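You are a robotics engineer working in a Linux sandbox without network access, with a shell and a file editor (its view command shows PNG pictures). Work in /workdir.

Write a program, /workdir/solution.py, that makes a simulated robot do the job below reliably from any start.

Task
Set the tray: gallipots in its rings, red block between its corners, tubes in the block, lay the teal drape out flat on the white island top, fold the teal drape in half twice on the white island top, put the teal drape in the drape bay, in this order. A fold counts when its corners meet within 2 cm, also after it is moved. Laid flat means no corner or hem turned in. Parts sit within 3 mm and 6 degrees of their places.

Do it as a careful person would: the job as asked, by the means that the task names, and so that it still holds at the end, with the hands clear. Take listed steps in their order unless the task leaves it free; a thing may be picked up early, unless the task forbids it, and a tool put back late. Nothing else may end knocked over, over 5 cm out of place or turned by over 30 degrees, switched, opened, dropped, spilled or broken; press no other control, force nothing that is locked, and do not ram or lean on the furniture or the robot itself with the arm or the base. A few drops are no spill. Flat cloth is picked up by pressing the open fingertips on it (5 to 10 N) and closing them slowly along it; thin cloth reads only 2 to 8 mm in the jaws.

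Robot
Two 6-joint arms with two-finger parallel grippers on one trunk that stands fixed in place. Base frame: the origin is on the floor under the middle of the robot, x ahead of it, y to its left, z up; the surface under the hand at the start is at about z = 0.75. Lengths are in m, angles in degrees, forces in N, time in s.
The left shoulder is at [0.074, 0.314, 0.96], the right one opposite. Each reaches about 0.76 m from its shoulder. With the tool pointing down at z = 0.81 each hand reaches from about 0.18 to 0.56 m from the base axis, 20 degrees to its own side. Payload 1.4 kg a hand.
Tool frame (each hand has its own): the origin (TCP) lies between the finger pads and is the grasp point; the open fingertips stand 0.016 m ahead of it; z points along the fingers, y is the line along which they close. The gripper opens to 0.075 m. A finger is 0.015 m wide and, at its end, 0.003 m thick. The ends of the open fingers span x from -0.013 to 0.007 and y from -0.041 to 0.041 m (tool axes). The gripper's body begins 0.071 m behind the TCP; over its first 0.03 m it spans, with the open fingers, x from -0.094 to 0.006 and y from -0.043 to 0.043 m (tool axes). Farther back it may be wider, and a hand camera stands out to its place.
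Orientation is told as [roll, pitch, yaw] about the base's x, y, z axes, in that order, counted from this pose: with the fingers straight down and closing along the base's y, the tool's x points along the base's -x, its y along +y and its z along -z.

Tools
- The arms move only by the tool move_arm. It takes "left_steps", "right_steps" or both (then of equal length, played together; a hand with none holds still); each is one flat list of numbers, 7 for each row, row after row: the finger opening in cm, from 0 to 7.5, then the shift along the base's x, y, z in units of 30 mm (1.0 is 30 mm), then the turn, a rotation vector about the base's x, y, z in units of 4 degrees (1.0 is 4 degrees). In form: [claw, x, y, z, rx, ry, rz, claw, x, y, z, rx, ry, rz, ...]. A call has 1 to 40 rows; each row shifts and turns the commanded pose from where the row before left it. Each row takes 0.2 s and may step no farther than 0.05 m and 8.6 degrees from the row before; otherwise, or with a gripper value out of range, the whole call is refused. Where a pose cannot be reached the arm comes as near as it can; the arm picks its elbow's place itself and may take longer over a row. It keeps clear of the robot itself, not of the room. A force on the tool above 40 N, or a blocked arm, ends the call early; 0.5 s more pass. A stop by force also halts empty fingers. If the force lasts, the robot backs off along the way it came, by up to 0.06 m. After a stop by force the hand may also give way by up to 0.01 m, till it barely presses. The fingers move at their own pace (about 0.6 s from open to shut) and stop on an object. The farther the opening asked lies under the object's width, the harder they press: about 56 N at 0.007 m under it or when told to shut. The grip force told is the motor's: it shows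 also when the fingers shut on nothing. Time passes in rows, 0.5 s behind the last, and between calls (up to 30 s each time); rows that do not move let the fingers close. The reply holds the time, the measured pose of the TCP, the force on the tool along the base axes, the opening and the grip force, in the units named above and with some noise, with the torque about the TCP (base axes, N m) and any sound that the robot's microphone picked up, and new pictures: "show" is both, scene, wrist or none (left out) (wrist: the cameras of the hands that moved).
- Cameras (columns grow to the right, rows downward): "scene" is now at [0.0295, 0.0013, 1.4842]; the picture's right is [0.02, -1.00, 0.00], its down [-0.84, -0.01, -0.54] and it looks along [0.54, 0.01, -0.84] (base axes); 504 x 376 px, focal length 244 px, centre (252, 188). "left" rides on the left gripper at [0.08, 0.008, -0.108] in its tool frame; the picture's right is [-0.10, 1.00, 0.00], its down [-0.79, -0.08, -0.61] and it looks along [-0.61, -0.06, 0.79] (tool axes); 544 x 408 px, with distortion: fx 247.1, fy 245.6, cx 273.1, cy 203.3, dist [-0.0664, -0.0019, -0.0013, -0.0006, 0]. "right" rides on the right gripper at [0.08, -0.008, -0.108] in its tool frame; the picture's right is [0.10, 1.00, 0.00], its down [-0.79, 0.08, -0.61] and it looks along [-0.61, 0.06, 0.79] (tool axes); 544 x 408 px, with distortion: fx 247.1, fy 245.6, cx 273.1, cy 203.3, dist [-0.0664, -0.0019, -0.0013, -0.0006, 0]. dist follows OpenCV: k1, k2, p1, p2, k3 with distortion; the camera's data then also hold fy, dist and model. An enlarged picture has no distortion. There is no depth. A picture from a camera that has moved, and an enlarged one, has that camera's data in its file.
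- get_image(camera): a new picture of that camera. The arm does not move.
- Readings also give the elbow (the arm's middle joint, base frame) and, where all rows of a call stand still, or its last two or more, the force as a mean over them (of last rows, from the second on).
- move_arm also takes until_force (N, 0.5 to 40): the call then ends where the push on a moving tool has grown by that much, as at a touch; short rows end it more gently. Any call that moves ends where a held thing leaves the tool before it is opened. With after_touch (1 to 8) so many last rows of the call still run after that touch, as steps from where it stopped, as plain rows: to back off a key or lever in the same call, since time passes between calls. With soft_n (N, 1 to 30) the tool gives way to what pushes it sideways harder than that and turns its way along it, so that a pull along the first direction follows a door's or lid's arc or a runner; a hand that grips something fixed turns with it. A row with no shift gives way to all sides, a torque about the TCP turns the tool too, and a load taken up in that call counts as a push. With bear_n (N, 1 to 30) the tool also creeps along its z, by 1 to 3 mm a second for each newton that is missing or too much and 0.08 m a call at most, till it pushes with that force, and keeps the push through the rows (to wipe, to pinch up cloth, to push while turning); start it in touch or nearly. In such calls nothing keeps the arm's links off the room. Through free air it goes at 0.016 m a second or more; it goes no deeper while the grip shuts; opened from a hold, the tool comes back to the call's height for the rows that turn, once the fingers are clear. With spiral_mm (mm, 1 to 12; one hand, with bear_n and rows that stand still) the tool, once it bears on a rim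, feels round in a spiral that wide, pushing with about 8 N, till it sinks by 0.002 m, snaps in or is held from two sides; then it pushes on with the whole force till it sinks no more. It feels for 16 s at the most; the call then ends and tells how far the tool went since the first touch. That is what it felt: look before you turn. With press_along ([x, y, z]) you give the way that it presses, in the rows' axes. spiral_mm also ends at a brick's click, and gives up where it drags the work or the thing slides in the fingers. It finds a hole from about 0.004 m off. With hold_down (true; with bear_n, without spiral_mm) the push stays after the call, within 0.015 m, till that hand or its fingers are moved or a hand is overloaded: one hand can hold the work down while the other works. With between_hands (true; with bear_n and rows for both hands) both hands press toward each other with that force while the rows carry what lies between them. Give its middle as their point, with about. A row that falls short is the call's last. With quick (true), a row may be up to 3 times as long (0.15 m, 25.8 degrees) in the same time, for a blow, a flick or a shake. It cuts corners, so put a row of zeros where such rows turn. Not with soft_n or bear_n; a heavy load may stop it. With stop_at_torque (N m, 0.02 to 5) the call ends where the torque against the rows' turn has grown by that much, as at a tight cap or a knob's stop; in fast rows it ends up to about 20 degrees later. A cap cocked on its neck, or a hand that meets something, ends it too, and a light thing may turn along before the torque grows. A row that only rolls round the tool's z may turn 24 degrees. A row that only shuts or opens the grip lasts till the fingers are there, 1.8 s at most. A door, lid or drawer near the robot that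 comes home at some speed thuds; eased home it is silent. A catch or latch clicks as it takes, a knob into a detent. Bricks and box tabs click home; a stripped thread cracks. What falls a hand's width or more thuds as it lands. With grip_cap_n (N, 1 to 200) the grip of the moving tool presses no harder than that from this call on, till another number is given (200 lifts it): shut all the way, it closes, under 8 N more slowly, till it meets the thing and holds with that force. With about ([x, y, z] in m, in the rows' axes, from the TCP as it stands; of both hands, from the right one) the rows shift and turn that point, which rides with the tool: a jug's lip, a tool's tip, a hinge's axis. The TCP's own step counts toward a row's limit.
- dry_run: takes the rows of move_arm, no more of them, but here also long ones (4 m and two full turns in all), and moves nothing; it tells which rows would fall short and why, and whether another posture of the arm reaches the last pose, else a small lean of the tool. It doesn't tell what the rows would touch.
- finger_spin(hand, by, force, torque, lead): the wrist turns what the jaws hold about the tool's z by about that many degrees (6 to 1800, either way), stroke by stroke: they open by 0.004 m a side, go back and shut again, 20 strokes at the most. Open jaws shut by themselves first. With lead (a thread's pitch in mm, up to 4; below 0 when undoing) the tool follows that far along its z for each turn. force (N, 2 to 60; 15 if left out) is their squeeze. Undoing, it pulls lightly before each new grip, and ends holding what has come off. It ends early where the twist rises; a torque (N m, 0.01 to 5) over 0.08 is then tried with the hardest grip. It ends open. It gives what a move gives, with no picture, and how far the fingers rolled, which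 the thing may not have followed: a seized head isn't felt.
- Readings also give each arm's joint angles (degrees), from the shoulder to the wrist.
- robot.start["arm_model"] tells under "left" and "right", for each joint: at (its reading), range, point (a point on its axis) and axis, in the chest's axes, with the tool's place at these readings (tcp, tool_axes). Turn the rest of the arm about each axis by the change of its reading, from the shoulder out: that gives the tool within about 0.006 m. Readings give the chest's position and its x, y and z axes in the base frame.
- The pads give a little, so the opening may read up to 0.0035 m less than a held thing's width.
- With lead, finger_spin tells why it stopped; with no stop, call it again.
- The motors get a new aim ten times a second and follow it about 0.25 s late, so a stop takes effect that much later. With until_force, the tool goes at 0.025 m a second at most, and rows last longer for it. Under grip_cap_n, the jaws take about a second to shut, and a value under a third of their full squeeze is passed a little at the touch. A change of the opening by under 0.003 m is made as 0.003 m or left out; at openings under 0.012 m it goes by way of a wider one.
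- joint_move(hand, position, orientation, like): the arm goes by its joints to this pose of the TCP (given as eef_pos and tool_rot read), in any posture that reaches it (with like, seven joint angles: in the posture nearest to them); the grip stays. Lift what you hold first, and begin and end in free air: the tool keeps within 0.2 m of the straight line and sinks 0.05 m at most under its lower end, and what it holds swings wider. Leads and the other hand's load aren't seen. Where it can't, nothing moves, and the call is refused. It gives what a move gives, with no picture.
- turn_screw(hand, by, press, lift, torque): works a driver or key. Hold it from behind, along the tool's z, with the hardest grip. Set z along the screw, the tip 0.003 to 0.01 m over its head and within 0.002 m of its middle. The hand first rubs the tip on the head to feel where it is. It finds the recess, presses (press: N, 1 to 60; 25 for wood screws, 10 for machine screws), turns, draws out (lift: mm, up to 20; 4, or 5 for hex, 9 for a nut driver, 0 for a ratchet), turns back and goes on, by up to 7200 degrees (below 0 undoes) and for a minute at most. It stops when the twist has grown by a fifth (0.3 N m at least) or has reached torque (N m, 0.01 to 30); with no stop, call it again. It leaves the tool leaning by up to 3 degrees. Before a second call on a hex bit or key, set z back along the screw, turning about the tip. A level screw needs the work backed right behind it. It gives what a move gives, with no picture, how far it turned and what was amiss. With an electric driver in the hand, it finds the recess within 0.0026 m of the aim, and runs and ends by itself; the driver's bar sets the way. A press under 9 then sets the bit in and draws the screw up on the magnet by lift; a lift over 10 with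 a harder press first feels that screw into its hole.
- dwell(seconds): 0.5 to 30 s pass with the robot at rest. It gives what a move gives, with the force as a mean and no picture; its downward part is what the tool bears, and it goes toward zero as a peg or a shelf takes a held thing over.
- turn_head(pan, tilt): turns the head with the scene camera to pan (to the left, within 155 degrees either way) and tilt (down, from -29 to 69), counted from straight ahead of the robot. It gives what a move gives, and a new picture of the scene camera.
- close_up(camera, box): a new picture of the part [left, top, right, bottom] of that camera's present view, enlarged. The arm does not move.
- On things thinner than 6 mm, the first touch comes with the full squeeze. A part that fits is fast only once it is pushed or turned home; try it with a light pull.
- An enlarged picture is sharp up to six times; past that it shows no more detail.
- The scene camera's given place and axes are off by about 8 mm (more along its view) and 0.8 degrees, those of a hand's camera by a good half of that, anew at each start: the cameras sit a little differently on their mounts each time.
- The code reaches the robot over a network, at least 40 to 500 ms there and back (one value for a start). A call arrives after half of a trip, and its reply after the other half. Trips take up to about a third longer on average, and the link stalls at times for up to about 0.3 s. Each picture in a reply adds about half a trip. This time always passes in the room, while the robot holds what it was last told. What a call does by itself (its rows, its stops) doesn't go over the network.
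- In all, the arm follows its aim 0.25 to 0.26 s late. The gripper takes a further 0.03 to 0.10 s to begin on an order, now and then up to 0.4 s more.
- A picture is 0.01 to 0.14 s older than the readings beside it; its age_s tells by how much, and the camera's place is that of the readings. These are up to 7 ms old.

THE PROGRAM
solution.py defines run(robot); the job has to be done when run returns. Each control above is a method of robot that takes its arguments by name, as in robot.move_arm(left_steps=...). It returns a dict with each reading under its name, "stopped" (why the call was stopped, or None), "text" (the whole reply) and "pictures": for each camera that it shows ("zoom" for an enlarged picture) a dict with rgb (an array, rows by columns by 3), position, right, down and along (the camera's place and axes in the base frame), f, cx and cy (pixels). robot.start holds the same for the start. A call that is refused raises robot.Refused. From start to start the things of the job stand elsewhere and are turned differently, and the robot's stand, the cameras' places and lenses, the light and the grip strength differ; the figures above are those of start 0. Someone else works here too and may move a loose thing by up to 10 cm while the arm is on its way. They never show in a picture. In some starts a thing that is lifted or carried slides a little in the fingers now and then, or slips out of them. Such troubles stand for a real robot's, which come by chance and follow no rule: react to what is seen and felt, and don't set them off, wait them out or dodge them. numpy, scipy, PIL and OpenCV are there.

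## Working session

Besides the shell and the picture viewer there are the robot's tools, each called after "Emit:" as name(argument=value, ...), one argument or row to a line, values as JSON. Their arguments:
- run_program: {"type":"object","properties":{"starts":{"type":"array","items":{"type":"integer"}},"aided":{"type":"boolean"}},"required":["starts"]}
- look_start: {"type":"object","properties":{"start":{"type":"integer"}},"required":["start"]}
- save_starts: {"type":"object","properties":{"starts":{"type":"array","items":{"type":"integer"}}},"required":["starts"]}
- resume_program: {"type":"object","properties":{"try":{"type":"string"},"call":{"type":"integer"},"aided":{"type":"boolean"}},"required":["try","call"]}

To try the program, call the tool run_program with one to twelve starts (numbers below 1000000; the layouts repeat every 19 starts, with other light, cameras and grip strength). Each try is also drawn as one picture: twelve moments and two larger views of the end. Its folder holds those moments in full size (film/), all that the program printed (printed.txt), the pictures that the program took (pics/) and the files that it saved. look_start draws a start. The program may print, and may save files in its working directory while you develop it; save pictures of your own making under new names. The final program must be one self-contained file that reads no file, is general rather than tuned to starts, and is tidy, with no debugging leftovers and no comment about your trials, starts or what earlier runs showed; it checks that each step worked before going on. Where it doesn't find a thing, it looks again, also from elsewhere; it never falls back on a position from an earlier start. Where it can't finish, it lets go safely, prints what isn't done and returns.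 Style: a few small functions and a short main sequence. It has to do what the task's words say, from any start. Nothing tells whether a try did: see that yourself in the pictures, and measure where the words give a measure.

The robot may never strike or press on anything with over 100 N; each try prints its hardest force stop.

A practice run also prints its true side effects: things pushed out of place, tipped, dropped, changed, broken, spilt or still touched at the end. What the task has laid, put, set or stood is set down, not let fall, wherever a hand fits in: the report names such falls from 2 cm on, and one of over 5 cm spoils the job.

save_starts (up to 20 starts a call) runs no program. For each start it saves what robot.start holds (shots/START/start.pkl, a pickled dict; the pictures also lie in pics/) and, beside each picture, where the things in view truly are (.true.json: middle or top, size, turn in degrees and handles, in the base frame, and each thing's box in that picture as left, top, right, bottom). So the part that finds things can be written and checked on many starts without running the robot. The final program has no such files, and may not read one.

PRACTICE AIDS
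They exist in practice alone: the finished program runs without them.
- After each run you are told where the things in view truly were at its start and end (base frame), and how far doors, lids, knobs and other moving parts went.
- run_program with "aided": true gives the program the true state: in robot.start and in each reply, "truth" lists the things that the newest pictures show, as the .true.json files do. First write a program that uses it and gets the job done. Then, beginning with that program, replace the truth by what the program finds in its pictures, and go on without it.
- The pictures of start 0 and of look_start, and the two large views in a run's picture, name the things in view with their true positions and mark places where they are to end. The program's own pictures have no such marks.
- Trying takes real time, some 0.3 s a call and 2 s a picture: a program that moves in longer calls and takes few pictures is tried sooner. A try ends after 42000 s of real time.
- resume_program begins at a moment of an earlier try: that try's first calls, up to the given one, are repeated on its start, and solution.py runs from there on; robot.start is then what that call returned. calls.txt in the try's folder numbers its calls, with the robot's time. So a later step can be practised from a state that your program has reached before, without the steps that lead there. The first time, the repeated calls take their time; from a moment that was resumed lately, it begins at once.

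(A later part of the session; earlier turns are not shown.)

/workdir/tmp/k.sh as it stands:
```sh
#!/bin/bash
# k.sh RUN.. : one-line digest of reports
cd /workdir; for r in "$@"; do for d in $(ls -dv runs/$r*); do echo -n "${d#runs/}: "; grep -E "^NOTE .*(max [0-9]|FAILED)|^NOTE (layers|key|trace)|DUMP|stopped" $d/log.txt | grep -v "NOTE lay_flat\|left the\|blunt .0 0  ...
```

Emit:
run_program(
  starts=[0,1,3,4,5,7,9,12,14,15],
  aided=true,
)

```text
start 0: the program ran to its end; ended at 437 s after 216 calls; force stops 1, the hardest at 40 N; side effects: none; picture: runs/094_start0/film.png
truly, at the start (base frame, m): steel gallipot middle [0.287, 0.375, 0.765], turned -32.0 degrees; steel gallipot middle [0.36, 0.375, 0.765], turned -90.0 degrees; red tube block middle [0.425, 0.362, 0.764], turned -100.0 degrees; flushing tube middle [0.519, 0.37, 0.794], turned -107.0 degrees; flushing tube middle [0.561, 0.357, 0.794], turned -107.0 degrees; teal drape middle [0.434, -0.245, 0.756], its own corners [[0.354, -0.088, 0.751], [0.28, -0.433, 0.751], [0.496, -0.38, 0.751], [0.569, -0.05, 0.751]], 48% lying open; white island top top [0.475, -0.165, 0.75], turned -90.0 degrees; drape bay top [0.486, 0.18, 0.754], turned -90.0 degrees; transfer tray middle [0.428, 0.18, 0.76], turned -90.0 degrees; island labels drawer middle [0.36, 0.115, 0.617], slid to 0.0 (shut 0.0, open 0.361); white tube stand middle [0.54, 0.363, 0.763], turned -107.0 degrees
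truly, at the end (base frame, m): steel gallipot middle [0.287, 0.375, 0.765], turned -32.0 degrees; steel gallipot middle [0.36, 0.375, 0.765], turned -90.0 degrees; red tube block middle [0.425, 0.362, 0.764], turned -100.0 degrees; flushing tube middle [0.519, 0.37, 0.794], turned -107.0 degrees; flushing tube middle [0.561, 0.357, 0.794], turned -107.0 degrees; teal drape middle [0.479, 0.197, 0.761], its own corners [[0.565, 0.102, 0.757], [0.567, 0.1, 0.759], [0.563, 0.098, 0.761], [0.568, 0.101, 0.755]], 24% lying open; white island top top [0.475, -0.165, 0.75], turned -90.0 degrees; drape bay top [0.486, 0.18, 0.754], turned -90.0 degrees; island denuding drawer middle [0.36, -0.495, 0.617], slid to 0.0 (shut 0.0, open 0.361); yellow carry incubator lid middle [0.329, -0.905, 0.913], turned to -0.0 degrees (shut 0.0, open 95.0); yellow carry incubator middle [0.34, -0.905, 0.838], turned 90.0 degrees; white tube stand middle [0.54, 0.363, 0.763], turned -107.0 degrees; yellow carry incubator power switch middle [0.472, -0.843, 0.807], turned to -11.0 degrees (shut -11.0, open 11.0)
truly, parts that move: island labels drawer slides from 0 (shut) to 361 (open) mm: 0 at the start, 0 to 0 on the way, 0 at the end; island denuding drawer slides from 0 (shut) to 361 (open) mm: 0 at the start, 0 to 0 on the way, 0 at the end; yellow carry incubator lid turns from 0 (shut) to 95 (open) degrees: -0 at the start, -0 to -0 on the way, -0 at the end; island tissue drawer slides from 0 (shut) to 361 (open) mm: 0 at the start, 0 to 0 on the way, 0 at the end; yellow carry incubator power switch turns from -11 (shut) to 11 (open) degrees: -11 at the start, -11 to -11 on the way, -11 at the end; island fourth cable flap turns from 0 (shut) to 95 (open) degrees: -0 at the start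, -0 to -0 on the way, -0 at the end; island blocks drawer slides from 0 (shut) to 361 (open) mm: 0 at the start, 0 to 0 on the way, 0 at the end; island third cable flap turns from 0 (shut) to 95 (open) degrees: -0 at the start, -0 to -0 on the way, -0 at the end

start 1: the program ran to its end; ended at 370 s after 161 calls; force stops 1, the hardest at 48 N; side effects: none; picture: runs/094_start1/film.png
truly, at the start (base frame, m): steel gallipot middle [0.282, 0.377, 0.765], turned 84.0 degrees; steel gallipot middle [0.344, 0.351, 0.765], turned -84.0 degrees; red tube block middle [0.429, 0.376, 0.764], turned -93.0 degrees; flushing tube middle [0.496, 0.386, 0.794], turned -88.0 degrees; flushing tube middle [0.54, 0.387, 0.794], turned -88.0 degrees; teal drape middle [0.413, -0.225, 0.756], its own corners [[0.325, -0.072, 0.751], [0.269, -0.42, 0.751], [0.482, -0.356, 0.751], [0.538, -0.023, 0.752]], 47% lying open; white island top top [0.475, -0.165, 0.75], turned -90.0 degrees; drape bay top [0.486, 0.18, 0.754], turned -90.0 degrees; transfer tray middle [0.428, 0.18, 0.76], turned -90.0 degrees; white tube stand middle [0.518, 0.387, 0.763], turned -88.0 degrees; island labels drawer middle [0.36, 0.115, 0.617], slid to 0.0 (shut 0.0, open 0.361)
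truly, at the end (base frame, m): steel gallipot middle [0.282, 0.377, 0.765], turned 84.0 degrees; steel gallipot middle [0.344, 0.351, 0.765], turned -84.0 degrees; red tube block middle [0.429, 0.376, 0.764], turned -93.0 degrees; flushing tube middle [0.496, 0.386, 0.794], turned -88.0 degrees; flushing tube middle [0.54, 0.387, 0.794], turned -88.0 degrees; teal drape middle [0.555, -0.202, 0.755], its own corners [[0.719, -0.32, 0.757], [0.376, -0.273, 0.759], [0.372, -0.264, 0.751], [0.725, -0.311, 0.751]], 47% lying open; white island top top [0.475, -0.165, 0.75], turned -90.0 degrees; drape bay top [0.486, 0.18, 0.754], turned -90.0 degrees; island denuding drawer middle [0.36, -0.495, 0.617], slid to 0.0 (shut 0.0, open 0.361); yellow carry incubator lid middle [0.329, -0.905, 0.913], turned to -0.0 degrees (shut 0.0, open 95.0); white tube stand middle [0.518, 0.387, 0.763], turned -88.0 degrees; yellow carry incubator middle [0.34, -0.905, 0.838], turned 90.0 degrees
truly, parts that move: island labels drawer slides from 0 (shut) to 361 (open) mm: 0 at the start, 0 to 0 on the way, 0 at the end; island denuding drawer slides from 0 (shut) to 361 (open) mm: 0 at the start, 0 to 0 on the way, 0 at the end; yellow carry incubator lid turns from 0 (shut) to 95 (open) degrees: -0 at the start, -0 to -0 on the way, -0 at the end; island tissue drawer slides from 0 (shut) to 361 (open) mm: 0 at the start, 0 to 0 on the way, 0 at the end; island blocks drawer slides from 0 (shut) to 361 (open) mm: 0 at the start, 0 to 0 on the way, 0 at the end; yellow carry incubator power switch turns from -11 (shut) to 11 (open) degrees: -11 at the start, -11 to -11 on the way, -11 at the end; island fourth cable flap turns from 0 (shut) to 95 (open) degrees: -0 at the start,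 -0 to -0 on the way, -0 at the end; island third cable flap turns from 0 (shut) to 95 (open) degrees: -0 at the start, -0 to -0 on the way, -0 at the end
Stopped because a place is out of the right arm's reach. Not done: fold it in half again, put the drape in its bay.

start 3: the program ran to its end; ended at 517 s after 221 calls; force stops 1, the hardest at 40 N; side effects: none; picture: runs/094_start3/film.png
truly, at the start (base frame, m): steel gallipot middle [0.314, 0.423, 0.765], turned 122.0 degrees; steel gallipot middle [0.399, 0.449, 0.765], turned -63.0 degrees; red tube block middle [0.531, 0.421, 0.764], turned -99.0 degrees; flushing tube middle [0.629, 0.447, 0.794], turned -86.0 degrees; flushing tube middle [0.673, 0.45, 0.794], turned -86.0 degrees; teal drape middle [0.429, -0.178, 0.756], its own corners [[0.363, -0.015, 0.751], [0.259, -0.352, 0.751], [0.479, -0.318, 0.751], [0.58, 0.004, 0.751]], 47% lying open; white island top top [0.525, -0.115, 0.75], turned -90.0 degrees; drape bay top [0.536, 0.23, 0.754], turned -90.0 degrees; transfer tray middle [0.478, 0.23, 0.76], turned -90.0 degrees; island labels drawer middle [0.41, 0.165, 0.617], slid to 0.0 (shut 0.0, open 0.361)
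truly, at the end (base frame, m): steel gallipot middle [0.314, 0.423, 0.765], turned 122.0 degrees; steel gallipot middle [0.399, 0.449, 0.765], turned -63.0 degrees; red tube block middle [0.531, 0.421, 0.764], turned -99.0 degrees; flushing tube middle [0.629, 0.447, 0.794], turned -86.0 degrees; flushing tube middle [0.673, 0.45, 0.794], turned -86.0 degrees; teal drape middle [0.509, 0.249, 0.762], its own corners [[0.589, 0.149, 0.757], [0.589, 0.151, 0.758], [0.581, 0.135, 0.758], [0.59, 0.146, 0.755]], 25% lying open; white island top top [0.525, -0.115, 0.75], turned -90.0 degrees; drape bay top [0.536, 0.23, 0.754], turned -90.0 degrees; yellow carry incubator lid middle [0.379, -0.855, 0.913], turned to -0.0 degrees (shut 0.0, open 95.0); yellow carry incubator middle [0.39, -0.855, 0.838], turned 90.0 degrees; island denuding drawer middle [0.41, -0.445, 0.617], slid to 0.0 (shut 0.0, open 0.361); yellow carry incubator power switch middle [0.522, -0.793, 0.807], turned to -11.0 degrees (shut -11.0, open 11.0); yellow carry incubator latch middle [0.497, -0.855, 0.933], turned to 0.0 degrees (shut 0.0, open 90.0); transfer tray middle [0.478, 0.23, 0.76], turned -90.0 degrees
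truly, parts that move: island labels drawer slides from 0 (shut) to 361 (open) mm: 0 at the start, 0 to 0 on the way, 0 at the end; yellow carry incubator lid turns from 0 (shut) to 95 (open) degrees: -0 at the start, -0 to -0 on the way, -0 at the end; island denuding drawer slides from 0 (shut) to 361 (open) mm: 0 at the start, 0 to 0 on the way, 0 at the end; island tissue drawer slides from 0 (shut) to 361 (open) mm: 0 at the start, 0 to 0 on the way, 0 at the end; island blocks drawer slides from 0 (shut) to 361 (open) mm: 0 at the start, 0 to 0 on the way, 0 at the end; yellow carry incubator latch turns from 0 (shut) to 90 (open) degrees: 0 at the start, 0 to 0 on the way, 0 at the end; yellow carry incubator power switch turns from -11 (shut) to 11 (open) degrees: -11 at the start, -11 to -11 on the way, -11 at the end; island fourth cable flap turns from 0 (shut) to 95 (open) degrees: -0 at the start, -0 to -0 on the way, -0 at the end

start 4: the program ran to its end; ended at 523 s after 279 calls; force stops 4, the hardest at 60 N; side effects: none; picture: runs/094_start4/film.png
truly, at the start (base frame, m): steel gallipot middle [0.306, 0.308, 0.765], turned -158.0 degrees; steel gallipot middle [0.438, 0.328, 0.765], turned -105.0 degrees; red tube block middle [0.497, 0.331, 0.764], turned -91.0 degrees; flushing tube middle [0.553, 0.345, 0.794], turned -90.0 degrees; flushing tube middle [0.597, 0.345, 0.794], turned -90.0 degrees; teal drape middle [0.443, -0.259, 0.756], its own corners [[0.305, -0.148, 0.751], [0.378, -0.493, 0.751], [0.554, -0.357, 0.751], [0.486, -0.026, 0.751]], 47% lying open; white island top top [0.525, -0.215, 0.75], turned -90.0 degrees; drape bay top [0.536, 0.13, 0.754], turned -90.0 degrees; transfer tray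 middle [0.478, 0.13, 0.76], turned -90.0 degrees; island labels drawer middle [0.41, 0.065, 0.617], slid to 0.0 (shut 0.0, open 0.361); white tube stand middle [0.575, 0.345, 0.763], turned -90.0 degrees
truly, at the end (base frame, m): steel gallipot middle [0.306, 0.308, 0.765], turned -158.0 degrees; steel gallipot middle [0.438, 0.328, 0.765], turned -105.0 degrees; red tube block middle [0.497, 0.331, 0.764], turned -91.0 degrees; flushing tube middle [0.553, 0.345, 0.794], turned -90.0 degrees; flushing tube middle [0.597, 0.345, 0.794], turned -90.0 degrees; teal drape middle [0.517, 0.13, 0.761], its own corners [[0.578, 0.015, 0.759], [0.534, 0.172, 0.758], [0.562, 0.007, 0.756], [0.582, 0.021, 0.755]], 26% lying open; white island top top [0.525, -0.215, 0.75], turned -90.0 degrees; drape bay top [0.536, 0.13, 0.754], turned -90.0 degrees; island denuding drawer middle [0.41, -0.545, 0.617], slid to 0.0 (shut 0.0, open 0.361)
truly, parts that move: island labels drawer slides from 0 (shut) to 361 (open) mm: 0 at the start, 0 to 0 on the way, 0 at the end; island denuding drawer slides from 0 (shut) to 361 (open) mm: 0 at the start, 0 to 0 on the way, 0 at the end; island tissue drawer slides from 0 (shut) to 361 (open) mm: 0 at the start, 0 to 0 on the way, 0 at the end; island blocks drawer slides from 0 (shut) to 361 (open) mm: 0 at the start, 0 to 0 on the way, 0 at the end; island fourth cable flap turns from 0 (shut) to 95 (open) degrees: -0 at the start, -0 to -0 on the way, -0 at the end; island third cable flap turns from 0 (shut) to 95 (open) degrees: -0 at the start, -0 to -0 on the way, -0 at the end

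start 5: the program ran to its end; ended at 480 s after 231 calls; force stops 1, the hardest at 40 N; side effects: none; picture: runs/094_start5/film.png
truly, at the start (base frame, m): steel gallipot middle [0.297, 0.436, 0.765], turned -108.0 degrees; steel gallipot middle [0.391, 0.409, 0.765], turned -100.0 degrees; red tube block middle [0.505, 0.425, 0.764], turned -90.0 degrees; flushing tube middle [0.578, 0.427, 0.794], turned -68.0 degrees; flushing tube middle [0.619, 0.443, 0.794], turned -68.0 degrees; teal drape middle [0.461, -0.187, 0.756], its own corners [[0.399, -0.021, 0.751], [0.286, -0.355, 0.751], [0.508, -0.327, 0.751], [0.617, -0.009, 0.751]], 48% lying open; white island top top [0.525, -0.115, 0.75], turned -90.0 degrees; drape bay top [0.536, 0.23, 0.754], turned -90.0 degrees; transfer tray middle [0.478, 0.23, 0.76], turned -90.0 degrees; island labels drawer middle [0.41, 0.165, 0.617], slid to 0.0 (shut 0.0, open 0.361)
truly, at the end (base frame, m): steel gallipot middle [0.297, 0.436, 0.765], turned -108.0 degrees; steel gallipot middle [0.391, 0.409, 0.765], turned -100.0 degrees; red tube block middle [0.505, 0.425, 0.764], turned -90.0 degrees; flushing tube middle [0.578, 0.427, 0.794], turned -68.0 degrees; flushing tube middle [0.619, 0.443, 0.794], turned -68.0 degrees; teal drape middle [0.544, 0.252, 0.76], its own corners [[0.643, 0.168, 0.757], [0.644, 0.165, 0.758], [0.637, 0.16, 0.76], [0.642, 0.17, 0.755]], 25% lying open; white island top top [0.525, -0.115, 0.75], turned -90.0 degrees; drape bay top [0.536, 0.23, 0.754], turned -90.0 degrees; yellow carry incubator lid middle [0.379, -0.855, 0.913], turned to -0.0 degrees (shut 0.0, open 95.0); yellow carry incubator middle [0.39, -0.855, 0.838], turned 90.0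 degrees; island denuding drawer middle [0.41, -0.445, 0.617], slid to 0.0 (shut 0.0, open 0.361)
truly, parts that move: island labels drawer slides from 0 (shut) to 361 (open) mm: 0 at the start, 0 to 0 on the way, 0 at the end; island denuding drawer slides from 0 (shut) to 361 (open) mm: 0 at the start, 0 to 0 on the way, 0 at the end; yellow carry incubator lid turns from 0 (shut) to 95 (open) degrees: -0 at the start, -0 to -0 on the way, -0 at the end; island tissue drawer slides from 0 (shut) to 361 (open) mm: 0 at the start, 0 to 0 on the way, 0 at the end; island fourth cable flap turns from 0 (shut) to 95 (open) degrees: -0 at the start, -0 to -0 on the way, -0 at the end; island blocks drawer slides from 0 (shut) to 361 (open) mm: 0 at the start, 0 to 0 on the way, 0 at the end; island third cable flap turns from 0 (shut) to 95 (open) degrees: -0 at the start, -0 to -0 on the way, -0 at the end; yellow carry incubator latch turns from 0 (shut) to 90 (open) degrees: 0 at the start, 0 to 0 on the way, 0 at the end

start 7: the program ran to its end; ended at 520 s after 221 calls; force stops 1, the hardest at 40 N; side effects: none; picture: runs/094_start7/film.png
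truly, at the start (base frame, m): steel gallipot middle [0.292, 0.447, 0.765], turned -98.0 degrees; steel gallipot middle [0.354, 0.402, 0.765], turned -90.0 degrees; red tube block middle [0.469, 0.431, 0.764], turned -92.0 degrees; flushing tube middle [0.595, 0.449, 0.794], turned -102.0 degrees; flushing tube middle [0.638, 0.44, 0.794], turned -102.0 degrees; teal drape middle [0.428, -0.198, 0.756], its own corners [[0.322, -0.057, 0.751], [0.308, -0.41, 0.751], [0.512, -0.32, 0.751], [0.527, 0.017, 0.751]], 47% lying open; white island top top [0.525, -0.115, 0.75], turned -90.0 degrees; drape bay top [0.536, 0.23, 0.754], turned -90.0 degrees; transfer tray middle [0.478, 0.23, 0.76], turned -90.0 degrees; island labels drawer middle [0.41, 0.165, 0.617], slid to 0.0 (shut 0.0, open 0.361)
truly, at the end (base frame, m): steel gallipot middle [0.292, 0.447, 0.765], turned -98.0 degrees; steel gallipot middle [0.354, 0.402, 0.765], turned -90.0 degrees; red tube block middle [0.469, 0.431, 0.764], turned -92.0 degrees; flushing tube middle [0.595, 0.449, 0.794], turned -102.0 degrees; flushing tube middle [0.638, 0.44, 0.794], turned -102.0 degrees; teal drape middle [0.524, 0.23, 0.761], its own corners [[0.579, 0.122, 0.756], [0.597, 0.112, 0.755], [0.588, 0.111, 0.759], [0.581, 0.125, 0.755]], 26% lying open; white island top top [0.525, -0.115, 0.75], turned -90.0 degrees; drape bay top [0.536, 0.23, 0.754], turned -90.0 degrees; yellow carry incubator lid middle [0.379, -0.855, 0.913], turned to -0.0 degrees (shut 0.0, open 95.0); island denuding drawer middle [0.41, -0.445, 0.617], slid to 0.0 (shut 0.0, open 0.361); yellow carry incubator middle [0.39, -0.855, 0.838], turned 90.0 degrees; yellow carry incubator power switch middle [0.522, -0.793, 0.807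], turned to -11.0 degrees (shut -11.0, open 11.0)
truly, parts that move: island labels drawer slides from 0 (shut) to 361 (open) mm: 0 at the start, 0 to 0 on the way, 0 at the end; island denuding drawer slides from 0 (shut) to 361 (open) mm: 0 at the start, 0 to 0 on the way, 0 at the end; yellow carry incubator lid turns from 0 (shut) to 95 (open) degrees: -0 at the start, -0 to -0 on the way, -0 at the end; island tissue drawer slides from 0 (shut) to 361 (open) mm: 0 at the start, 0 to 0 on the way, 0 at the end; island blocks drawer slides from 0 (shut) to 361 (open) mm: 0 at the start, 0 to 0 on the way, 0 at the end; island fourth cable flap turns from 0 (shut) to 95 (open) degrees: -0 at the start, -0 to -0 on the way, -0 at the end; island third cable flap turns from 0 (shut) to 95 (open) degrees: -0 at the start, -0 to -0 on the way, -0 at the end; yellow carry incubator power switch turns from -11 (shut) to 11 (open) degrees: -11 at the start, -11 to -11 on the way, -11 at the end

start 9: the program ran to its end; ended at 422 s after 215 calls; force stops 1, the hardest at 40 N; side effects: none; picture: runs/094_start9/film.png
truly, at the start (base frame, m): steel gallipot middle [0.295, 0.306, 0.765], turned -78.0 degrees; steel gallipot middle [0.361, 0.283, 0.765], turned -91.0 degrees; red tube block middle [0.435, 0.279, 0.764], turned -99.0 degrees; flushing tube middle [0.529, 0.255, 0.794], turned -75.0 degrees; flushing tube middle [0.571, 0.266, 0.794], turned -75.0 degrees; teal drape middle [0.462, -0.344, 0.756], its own corners [[0.314, -0.248, 0.751], [0.423, -0.584, 0.751], [0.583, -0.43, 0.751], [0.482, -0.108, 0.751]], 48% lying open; white island top top [0.475, -0.265, 0.75], turned -90.0 degrees; drape bay top [0.486, 0.08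, 0.754], turned -90.0 degrees; transfer tray middle [0.428, 0.08, 0.76], turned -90.0 degrees; island labels drawer middle [0.36, 0.015, 0.617], slid to 0.0 (shut 0.0, open 0.361); white tube stand middle [0.55, 0.261, 0.763], turned -75.0 degrees
truly, at the end (base frame, m): steel gallipot middle [0.295, 0.306, 0.765], turned -78.0 degrees; steel gallipot middle [0.361, 0.283, 0.765], turned -91.0 degrees; red tube block middle [0.435, 0.279, 0.764], turned -99.0 degrees; flushing tube middle [0.529, 0.255, 0.794], turned -75.0 degrees; flushing tube middle [0.571, 0.266, 0.794], turned -75.0 degrees; teal drape middle [0.479, 0.089, 0.761], its own corners [[0.55, -0.012, 0.757], [0.557, -0.022, 0.755], [0.55, -0.025, 0.759], [0.552, -0.013, 0.755]], 26% lying open; white island top top [0.475, -0.265, 0.75], turned -90.0 degrees; drape bay top [0.486, 0.08, 0.754], turned -90.0 degrees; island denuding drawer middle [0.36, -0.595, 0.617], slid to 0.0 (shut 0.0, open 0.361)
truly, parts that move: island labels drawer slides from 0 (shut) to 361 (open) mm: 0 at the start, 0 to 0 on the way, 0 at the end; island denuding drawer slides from 0 (shut) to 361 (open) mm: 0 at the start, 0 to 0 on the way, 0 at the end; island tissue drawer slides from 0 (shut) to 361 (open) mm: 0 at the start, 0 to 0 on the way, 0 at the end; island third cable flap turns from 0 (shut) to 95 (open) degrees: -0 at the start, -0 to -0 on the way, -0 at the end; island blocks drawer slides from 0 (shut) to 361 (open) mm: 0 at the start, 0 to 0 on the way, 0 at the end; island fourth cable flap turns from 0 (shut) to 95 (open) degrees: -0 at the start, -0 to -0 on the way, -0 at the end

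start 12: the program ran to its end; ended at 467 s after 232 calls; force stops 0; side effects: none; picture: runs/094_start12/film.png
truly, at the start (base frame, m): steel gallipot middle [0.283, 0.428, 0.765], turned 62.0 degrees; steel gallipot middle [0.395, 0.436, 0.765], turned -93.0 degrees; red tube block middle [0.462, 0.448, 0.764], turned -90.0 degrees; flushing tube middle [0.583, 0.406, 0.794], turned -89.0 degrees; flushing tube middle [0.627, 0.407, 0.794], turned -89.0 degrees; teal drape middle [0.436, -0.18, 0.756], its own corners [[0.328, -0.041, 0.751], [0.319, -0.394, 0.751], [0.522, -0.301, 0.751], [0.532, 0.036, 0.751]], 48% lying open; white island top top [0.475, -0.115, 0.75], turned -90.0 degrees; drape bay top [0.486, 0.23, 0.754], turned -90.0 degrees; transfer tray middle [0.428, 0.23, 0.76], turned -90.0 degrees; island labels drawer middle [0.36, 0.165, 0.617], slid to 0.0 (shut 0.0, open 0.361)
truly, at the end (base frame, m): steel gallipot middle [0.283, 0.428, 0.765], turned 62.0 degrees; steel gallipot middle [0.395, 0.436, 0.765], turned -93.0 degrees; red tube block middle [0.462, 0.448, 0.764], turned -90.0 degrees; flushing tube middle [0.583, 0.406, 0.794], turned -89.0 degrees; flushing tube middle [0.627, 0.407, 0.794], turned -89.0 degrees; teal drape middle [0.477, 0.234, 0.76], its own corners [[0.563, 0.133, 0.757], [0.553, 0.125, 0.756], [0.545, 0.128, 0.761], [0.562, 0.137, 0.755]], 25% lying open; white island top top [0.475, -0.115, 0.75], turned -90.0 degrees; drape bay top [0.486, 0.23, 0.754], turned -90.0 degrees; yellow carry incubator lid middle [0.329, -0.855, 0.913], turned to -0.0 degrees (shut 0.0, open 95.0); yellow carry incubator middle [0.34, -0.855, 0.838], turned 90.0 degrees; island denuding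 drawer middle [0.36, -0.445, 0.617], slid to 0.0 (shut 0.0, open 0.361); yellow carry incubator power switch middle [0.472, -0.793, 0.807], turned to -11.0 degrees (shut -11.0, open 11.0); transfer tray middle [0.428, 0.23, 0.76], turned -90.0 degrees; yellow carry incubator latch middle [0.447, -0.855, 0.933], turned to 0.0 degrees (shut 0.0, open 90.0)
truly, parts that move: island labels drawer slides from 0 (shut) to 361 (open) mm: 0 at the start, 0 to 0 on the way, 0 at the end; yellow carry incubator lid turns from 0 (shut) to 95 (open) degrees: -0 at the start, -0 to -0 on the way, -0 at the end; island denuding drawer slides from 0 (shut) to 361 (open) mm: 0 at the start, 0 to 0 on the way, 0 at the end; yellow carry incubator latch turns from 0 (shut) to 90 (open) degrees: 0 at the start, 0 to 0 on the way, 0 at the end; island tissue drawer slides from 0 (shut) to 361 (open) mm: 0 at the start, 0 to 0 on the way, 0 at the end; island blocks drawer slides from 0 (shut) to 361 (open) mm: 0 at the start, 0 to 0 on the way, 0 at the end; island fourth cable flap turns from 0 (shut) to 95 (open) degrees: -0 at the start, -0 to -0 on the way, -0 at the end; island third cable flap turns from 0 (shut) to 95 (open) degrees: -0 at the start, -0 to -0 on the way, -0 at the end

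start 14: the program ran to its end; ended at 531 s after 239 calls; force stops 0; side effects: none; picture: runs/094_start14/film.png
truly, at the start (base frame, m): steel gallipot middle [0.297, 0.261, 0.765], turned -72.0 degrees; steel gallipot middle [0.381, 0.255, 0.765], turned 105.0 degrees; red tube block middle [0.491, 0.275, 0.764], turned -83.0 degrees; flushing tube middle [0.564, 0.294, 0.794], turned -93.0 degrees; flushing tube middle [0.608, 0.292, 0.794], turned -93.0 degrees; teal drape middle [0.379, -0.332, 0.756], its own corners [[0.26, -0.202, 0.751], [0.279, -0.554, 0.751], [0.473, -0.445, 0.751], [0.458, -0.109, 0.751]], 47% lying open; white island top top [0.475, -0.265, 0.75], turned -90.0 degrees; drape bay top [0.486, 0.08, 0.754], turned -90.0 degrees; transfer tray middle [0.428, 0.08, 0.76], turned -90.0 degrees; island labels drawer middle [0.36, 0.015, 0.617], slid to 0.0 (shut 0.0, open 0.361); white tube stand middle [0.586, 0.293, 0.763], turned -93.0 degrees
truly, at the end (base frame, m): steel gallipot middle [0.297, 0.261, 0.765], turned -72.0 degrees; steel gallipot middle [0.381, 0.255, 0.765], turned 105.0 degrees; red tube block middle [0.491, 0.275, 0.764], turned -83.0 degrees; flushing tube middle [0.564, 0.294, 0.794], turned -93.0 degrees; flushing tube middle [0.608, 0.292, 0.794], turned -93.0 degrees; teal drape middle [0.477, 0.072, 0.761], its own corners [[0.544, -0.034, 0.756], [0.561, -0.012, 0.773], [0.555, -0.031, 0.782], [0.552, -0.025, 0.755]], 26% lying open; white island top top [0.475, -0.265, 0.75], turned -90.0 degrees; drape bay top [0.486, 0.08, 0.754], turned -90.0 degrees; island denuding drawer middle [0.36, -0.595, 0.617], slid to 0.0 (shut 0.0, open 0.361)
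truly, parts that move: island labels drawer slides from 0 (shut) to 361 (open) mm: 0 at the start, 0 to 0 on the way, 0 at the end; island denuding drawer slides from 0 (shut) to 361 (open) mm: 0 at the start, 0 to 0 on the way, 0 at the end; island blocks drawer slides from 0 (shut) to 361 (open) mm: 0 at the start, 0 to 0 on the way, 0 at the end; island fourth cable flap turns from 0 (shut) to 95 (open) degrees: -0 at the start, -0 to -0 on the way, -0 at the end; island third cable flap turns from 0 (shut) to 95 (open) degrees: -0 at the start, -0 to -0 on the way, -0 at the end

start 15: the program ran to its end; ended at 508 s after 231 calls; force stops 1, the hardest at 40 N; side effects: none; picture: runs/094_start15/film.png
truly, at the start (base frame, m): steel gallipot middle [0.284, 0.257, 0.765], turned -91.0 degrees; steel gallipot middle [0.36, 0.287, 0.765], turned 32.0 degrees; red tube block middle [0.437, 0.266, 0.764], turned -104.0 degrees; flushing tube middle [0.498, 0.283, 0.794], turned -99.0 degrees; flushing tube middle [0.542, 0.276, 0.794], turned -99.0 degrees; teal drape middle [0.414, -0.339, 0.756], its own corners [[0.265, -0.245, 0.751], [0.379, -0.579, 0.751], [0.537, -0.422, 0.751], [0.43, -0.102, 0.751]], 48% lying open; white island top top [0.475, -0.265, 0.75], turned -90.0 degrees; drape bay top [0.486, 0.08, 0.754], turned -90.0 degrees; transfer tray middle [0.428, 0.08, 0.76], turned -90.0 degrees; island labels drawer middle [0.36, 0.015, 0.617], slid to 0.0 (shut 0.0, open 0.361); white tube stand middle [0.52, 0.279, 0.763], turned -99.0 degrees
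truly, at the end (base frame, m): steel gallipot middle [0.284, 0.257, 0.765], turned -91.0 degrees; steel gallipot middle [0.36, 0.287, 0.765], turned 32.0 degrees; red tube block middle [0.437, 0.266, 0.764], turned -104.0 degrees; flushing tube middle [0.498, 0.283, 0.794], turned -99.0 degrees; flushing tube middle [0.542, 0.276, 0.794], turned -99.0 degrees; teal drape middle [0.473, 0.078, 0.761], its own corners [[0.527, -0.028, 0.756], [0.558, -0.039, 0.755], [0.55, -0.039, 0.756], [0.533, -0.021, 0.755]], 26% lying open; white island top top [0.475, -0.265, 0.75], turned -90.0 degrees; drape bay top [0.486, 0.08, 0.754], turned -90.0 degrees; island denuding drawer middle [0.36, -0.595, 0.617], slid to 0.0 (shut 0.0, open 0.361)
truly, parts that move: island labels drawer slides from 0 (shut) to 361 (open) mm: 0 at the start, 0 to 0 on the way, 0 at the end; island denuding drawer slides from 0 (shut) to 361 (open) mm: 0 at the start, 0 to 0 on the way, 0 at the end; island blocks drawer slides from 0 (shut) to 361 (open) mm: 0 at the start, 0 to 0 on the way, 0 at the end; island third cable flap turns from 0 (shut) to 95 (open) degrees: -0 at the start, -0 to -0 on the way, -0 at the end; island fourth cable flap turns from 0 (shut) to 95 (open) degrees: -0 at the start, -0 to -0 on the way, -0 at the end
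```

```bash
cd /workdir && tmp/k.sh 094 2>&1 | head -300
```

```text
094_start0: V 1;@21;hang [423 429] C [27 5 46] D [19 15 55];@54;obstacle l 0.003 66;obstacle l -0.01 67;fold_once [-3 -6 10,-7 4 15] max 17;@88;turned [-5 1 9,4 8 15] max 17;@103;gather l 0.0027 lean 42 [14. 12.];trace right -18.0 54 2 [387 -266];c [-13 -10];#128 move_arm t=266.6 stopped in row 4 (right hand): the force on the tool passed its limit at 40 N (the readings are from after the stop); the comman;traced r 0.0023;t [-4 2 9,1 0 1] max 10;trace left 18.0 54 2 [367 -105];c [1 -2];traced l 0.002;t [-4 2 10,2 -1 -4] max 10;fold_again [-4 -2 2,-2 -8 3,-4 -7 9] max 12;@167;gather l 0.0047 lean 36 [19. 21.];stow [-3 1 2,-1 -1 4,-5 -3 6] max 8;@216;
094_start1: V 2;@21;hang [423 424] C [28 -3 42] D [11 4 41];@52;obstacle l -0.007 65;fold_once [9 -6 7,-8 3 15] max 17;@87;turned [-5 -10 6,2 8 15] max 17;@100;gather l 0.0026 lean 42 [16. 16.];trace right -30.0 48 9 [374 -267];c [-16 -9];#128 move_arm t=297.1 stopped in row 5 (right hand): the force on the tool passed its limit at 48 N (the readings are from after the stop); the comman;traced r 0.0016;t [-7 -9 7,26 20 9] max 34;trace right -30.0 48 9 [371 -263];c [-16 -11];traced r 0.0;t [-6 -9 7,5 -9 9] max 13;trace right -24.0 54 9 [380 -273];c [-21 -11];FAILED Failed("a place is out of the right arms reach") trace_hem 1407 move 411 aims 286;
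094_start3: V 2;@25;hang [419 426] C [30 -15 59] D [15 -12 44];@62;fold_once [-4 -5 8,-10 7 17] max 20;@97;turned [-3 1 5,4 11 16] max 19;@112;gather l 0.0042 lean 42 [ 6. 17.];trace right -12.0 54 1 [389 -269];c [-9 -6];#137 move_arm t=330.8 stopped in row 5 (right hand): the force on the tool passed its limit at 40 N (the readings are from after the stop); the comman;traced r 0.0025;t [-3 4 8,0 6 2] max 9;trace left 24.0 54 2 [362 -125];c [-3 4];traced l 0.0019;t [-2 3 8,1 5 1] max 8;fold_again [-1 2 2,-1 3 3,-2 -8 7] max 11;@175;gather l 0.0036 lean 36 [13. 21.];stow [-1 3 2,-1 5 3,-9 -11 3] max 17;@221;
094_start4: V 1;@21;hang [424 424] C [38 -11 57] D [-12 -15 41];@52;lip 2236;[-53 3 3,-59 4 4] max 59;lip 3224;[2 -4 16,-64 8 3] max 64;lip 868;[7 -5 10,-84 39 2] max 92;fold_once [7 -5 11,4 7 12] max 14;@111;turned [-3 -8 9,6 -4 12] max 14;@124;obstacle l 0.003 137;obstacle l -0.005 138;obstacle l -0.002 139;gather l 0.0038 lean 36 [11. 15.];obstacle l 0.001 141;trace right -30.0 48 9 [355 -258];c [-13 -8];#151 move_arm t=301.7 stopped in row 6 (right hand): the force on the tool passed its limit at 60 N (the readings are from after the stop); the comman;traced r 0.0019;t [-4 -7 10,21 -15 15] max 29;trace right -30.0 48 10 [359 -256];c [-13 -6];#165 move_arm t=323.8 stopped in row 6 (right hand): the force on the tool passed its limit at 40 N (the readings are from after the stop); the comman;traced r 0.0;t [-4 -7 10,11 9 5] max 15;trace right -30.0 48 19 [357 -257];c [-11 -5];#178 move_arm t=345.8 stopped in row 6 (right hand): the force on the tool passed its limit at 43 N (the readings are from after the stop); the comman;traced r 0.0;t [-4 -7 10,11 9 5] max 15;trace right -30.0 48 9 [357 -257];c [-12 -5];#191 move_arm t=367.8 stopped in row 7 (right hand): the force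 on the tool passed its limit at 43 N (the readings are from after the stop); the comman;traced r 0.0019;t [-4 -8 10,11 11 15] max 21;trace left 12.0 54 37 [386 -97];c None;obstacle l 0.003 209;traced l 0.0025;t [-5 -7 9,82 85 -81] max 143;fold_again [-5 -8 3,-43 152 2,-15 -12 2] max 166;@230;gather l 0.0029 lean 42 [15. 16.];stow [-4 -6 4,-48 151 3,-20 -14 1] max 167;@279;
094_start5: V 2;@21;hang [423 426] C [37 -13 55] D [16 -8 42];@54;fold_once [3 -4 10,-2 6 16] max 17;@89;turned [-1 -4 9,6 2 15] max 16;@104;gather l 0.0024 lean 42 [13. 19.];trace right -12.0 54 1 [396 -271];c [-11 -14];#130 move_arm t=277.4 stopped in row 5 (right hand): the force on the tool passed its limit at 40 N (the readings are from after the stop); the comman;traced r 0.0027;t [-2 -4 10,0 -2 3] max 10;trace left 18.0 54 2 [379 -115];c None;traced l 0.0;t [-2 -3 10,1 -3 -2] max 10;trace left 24.0 54 2 [381 -115];c None;traced l 0.0018;t [-2 -3 10,2 -2 -1] max 10;fold_again [2 -5 2,5 -10 3,1 -10 5] max 11;@182;gather l 0.0033 lean 36 [16. 19.];stow [1 -2 2,2 -5 3,-5 -10 5] max 12;@231;
094_start7: V 2;@25;hang [424 419] C [46 -8 52] D [5 -5 41];@56;lip 2764;[-55 1 3,-55 2 4] max 55;fold_once [3 -4 11,4 8 14] max 16;@99;turned [-2 -5 9,9 -2 14] max 16;@112;gather l 0.0024 lean 42 [12. 13.];trace right -18.0 54 2 [389 -286];c [-10 -18];#137 move_arm t=328.8 stopped in row 4 (right hand): the force on the tool passed its limit at 40 N (the readings are from after the stop); the comman;traced r 0.0026;t [-3 -5 9,2 -2 1] max 10;trace left 24.0 54 2 [372 -138];c [1 2];traced l 0.0018;t [-2 -5 9,1 -4 -4] max 10;fold_again [-4 -6 1,16 -14 0,11 -14 3] max 21;@176;gather l 0.0032 lean 42 [19. 14.];stow [-2 -3 1,16 -13 0,7 -14 4] max 20;@221;
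094_start9: V 2;@21;hang [416 423] C [41 -8 57] D [28 -1 50];@52;obstacle l -0.007 64;obstacle l -0.006 66;obstacle l -0.024 67;fold_once [-6 -6 16,-2 5 13] max 18;@89;turned [-5 4 17,5 4 15] max 18;@102;obstacle l -0.014 116;obstacle l -0.011 117;gather l 0.0023 lean 36 [11. 12.];obstacle l 0.0 119;trace right -12.0 54 1 [380 -335];c [-8 -9];#127 move_arm t=266.8 stopped in row 5 (right hand): the force on the tool passed its limit at 40 N (the readings are from after the stop); the comman;traced r 0.0025;t [-5 6 17,-2 5 4] max 18;trace left 30.0 54 3 [362 -183];c [1 -2];traced l 0.0019;t [-4 6 17,2 4 3] max 18;fold_again [-3 -2 1,5 -10 0,1 -13 4] max 13;@166;gather l 0.0038 lean 36 [17. 18.];stow [-2 1 2,5 -9 0,-2 -12 4] max 13;@215;
094_start12: V 1;@21;hang [415 424] C [39 -10 56] D [17 -10 41];@52;obstacle l -0.003 64;obstacle l -0.012 65;lip 2140;[-55 3 4,-54 5 4] max 55;lip 2080;[-49 4 4,-56 8 4] max 56;lip 2130;[-49 8 4,-59 15 3] max 60;fold_once [6 -5 5,5 5 11] max 13;@111;turned [-1 -8 6,4 -3 10] max 11;@124;gather l 0.003 lean 42 [12. 19.];trace right -24.0 54 2 [377 -298];c [-15 -5];traced r 0.0026;t [-1 -8 7,-2 -3 3] max 10;trace left 12.0 54 1 [359 -124];c [-5 -2];traced l 0.0017;t [-1 -8 7,1 -3 0] max 10;fold_again [1 -8 3,-7 -17 0,-12 -13 8] max 19;@188;gather l 0.0033 lean 36 [16. 18.];stow [1 -4 2,-9 -12 1,-17 -9 6] max 20;@232;
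094_start14: V 1;@21;hang [423 428] C [29 -1 48] D [11 0 43];@60;obstacle l -0.014 72;obstacle l -0.025 73;lip 2248;[-50 -1 3,-61 1 4] max 61;lip 2040;[-47 0 4,-63 3 4] max 63;fold_once [-3 -7 18,0 3 14] max 19;@111;turned [-7 1 18,0 2 9] max 19;@126;obstacle l -0.02 140;obstacle l -0.017 141;gather l 0.0026 lean 36 [12. 13.];trace right -24.0 54 2 [364 -321];c [-11 -2];traced r 0.0026;t [-7 2 18,5 13 -1] max 19;trace left 24.0 48 8 [368 -152];obstacle l -0.001 164;obstacle l -0.014 165;c [-6 -6];traced l 0.0029;t [-7 2 18,2 13 -3] max 19;fold_again [-10 -8 1,4 8 26,3 2 30] max 33;@190;gather l 0.0038 lean 42 [17. 15.];stow [-8 -9 1,9 13 18,3 -6 27] max 32;@239;
094_start15: V 2;@21;hang [417 422] C [22 1 41] D [14 5 41];@60;obstacle l -0.018 72;obstacle l -0.017 74;obstacle l -0.021 75;lip 1600;[-54 -1 4,-60 0 4] max 60;fold_once [7 -10 6,3 5 13] max 14;@105;turned [-8 -8 7,4 -3 13] max 13;@120;obstacle l -0.018 134;obstacle l -0.012 135;gather l 0.0023 lean 36 [10. 15.];trace right -18.0 54 2 [373 -326];c [-5 -12];#145 move_arm t=337.3 stopped in row 5 (right hand): the force on the tool passed its limit at 40 N (the readings are from after the stop); the comman;traced r 0.0023;t [-8 -8 7,-1 -5 4] max 13;trace left 24.0 54 7 [365 -177];obstacle l 0.003 159;c [0 0];traced l 0.002;t [-8 -7 7,2 -5 1] max 12;fold_again [-9 -7 1,22 -20 0,16 -18 2] max 33;@184;gather l 0.0031 lean 36 [15. 19.];stow [-6 -7 1,25 -18 0,17 -18 1] max 32;@231;
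```

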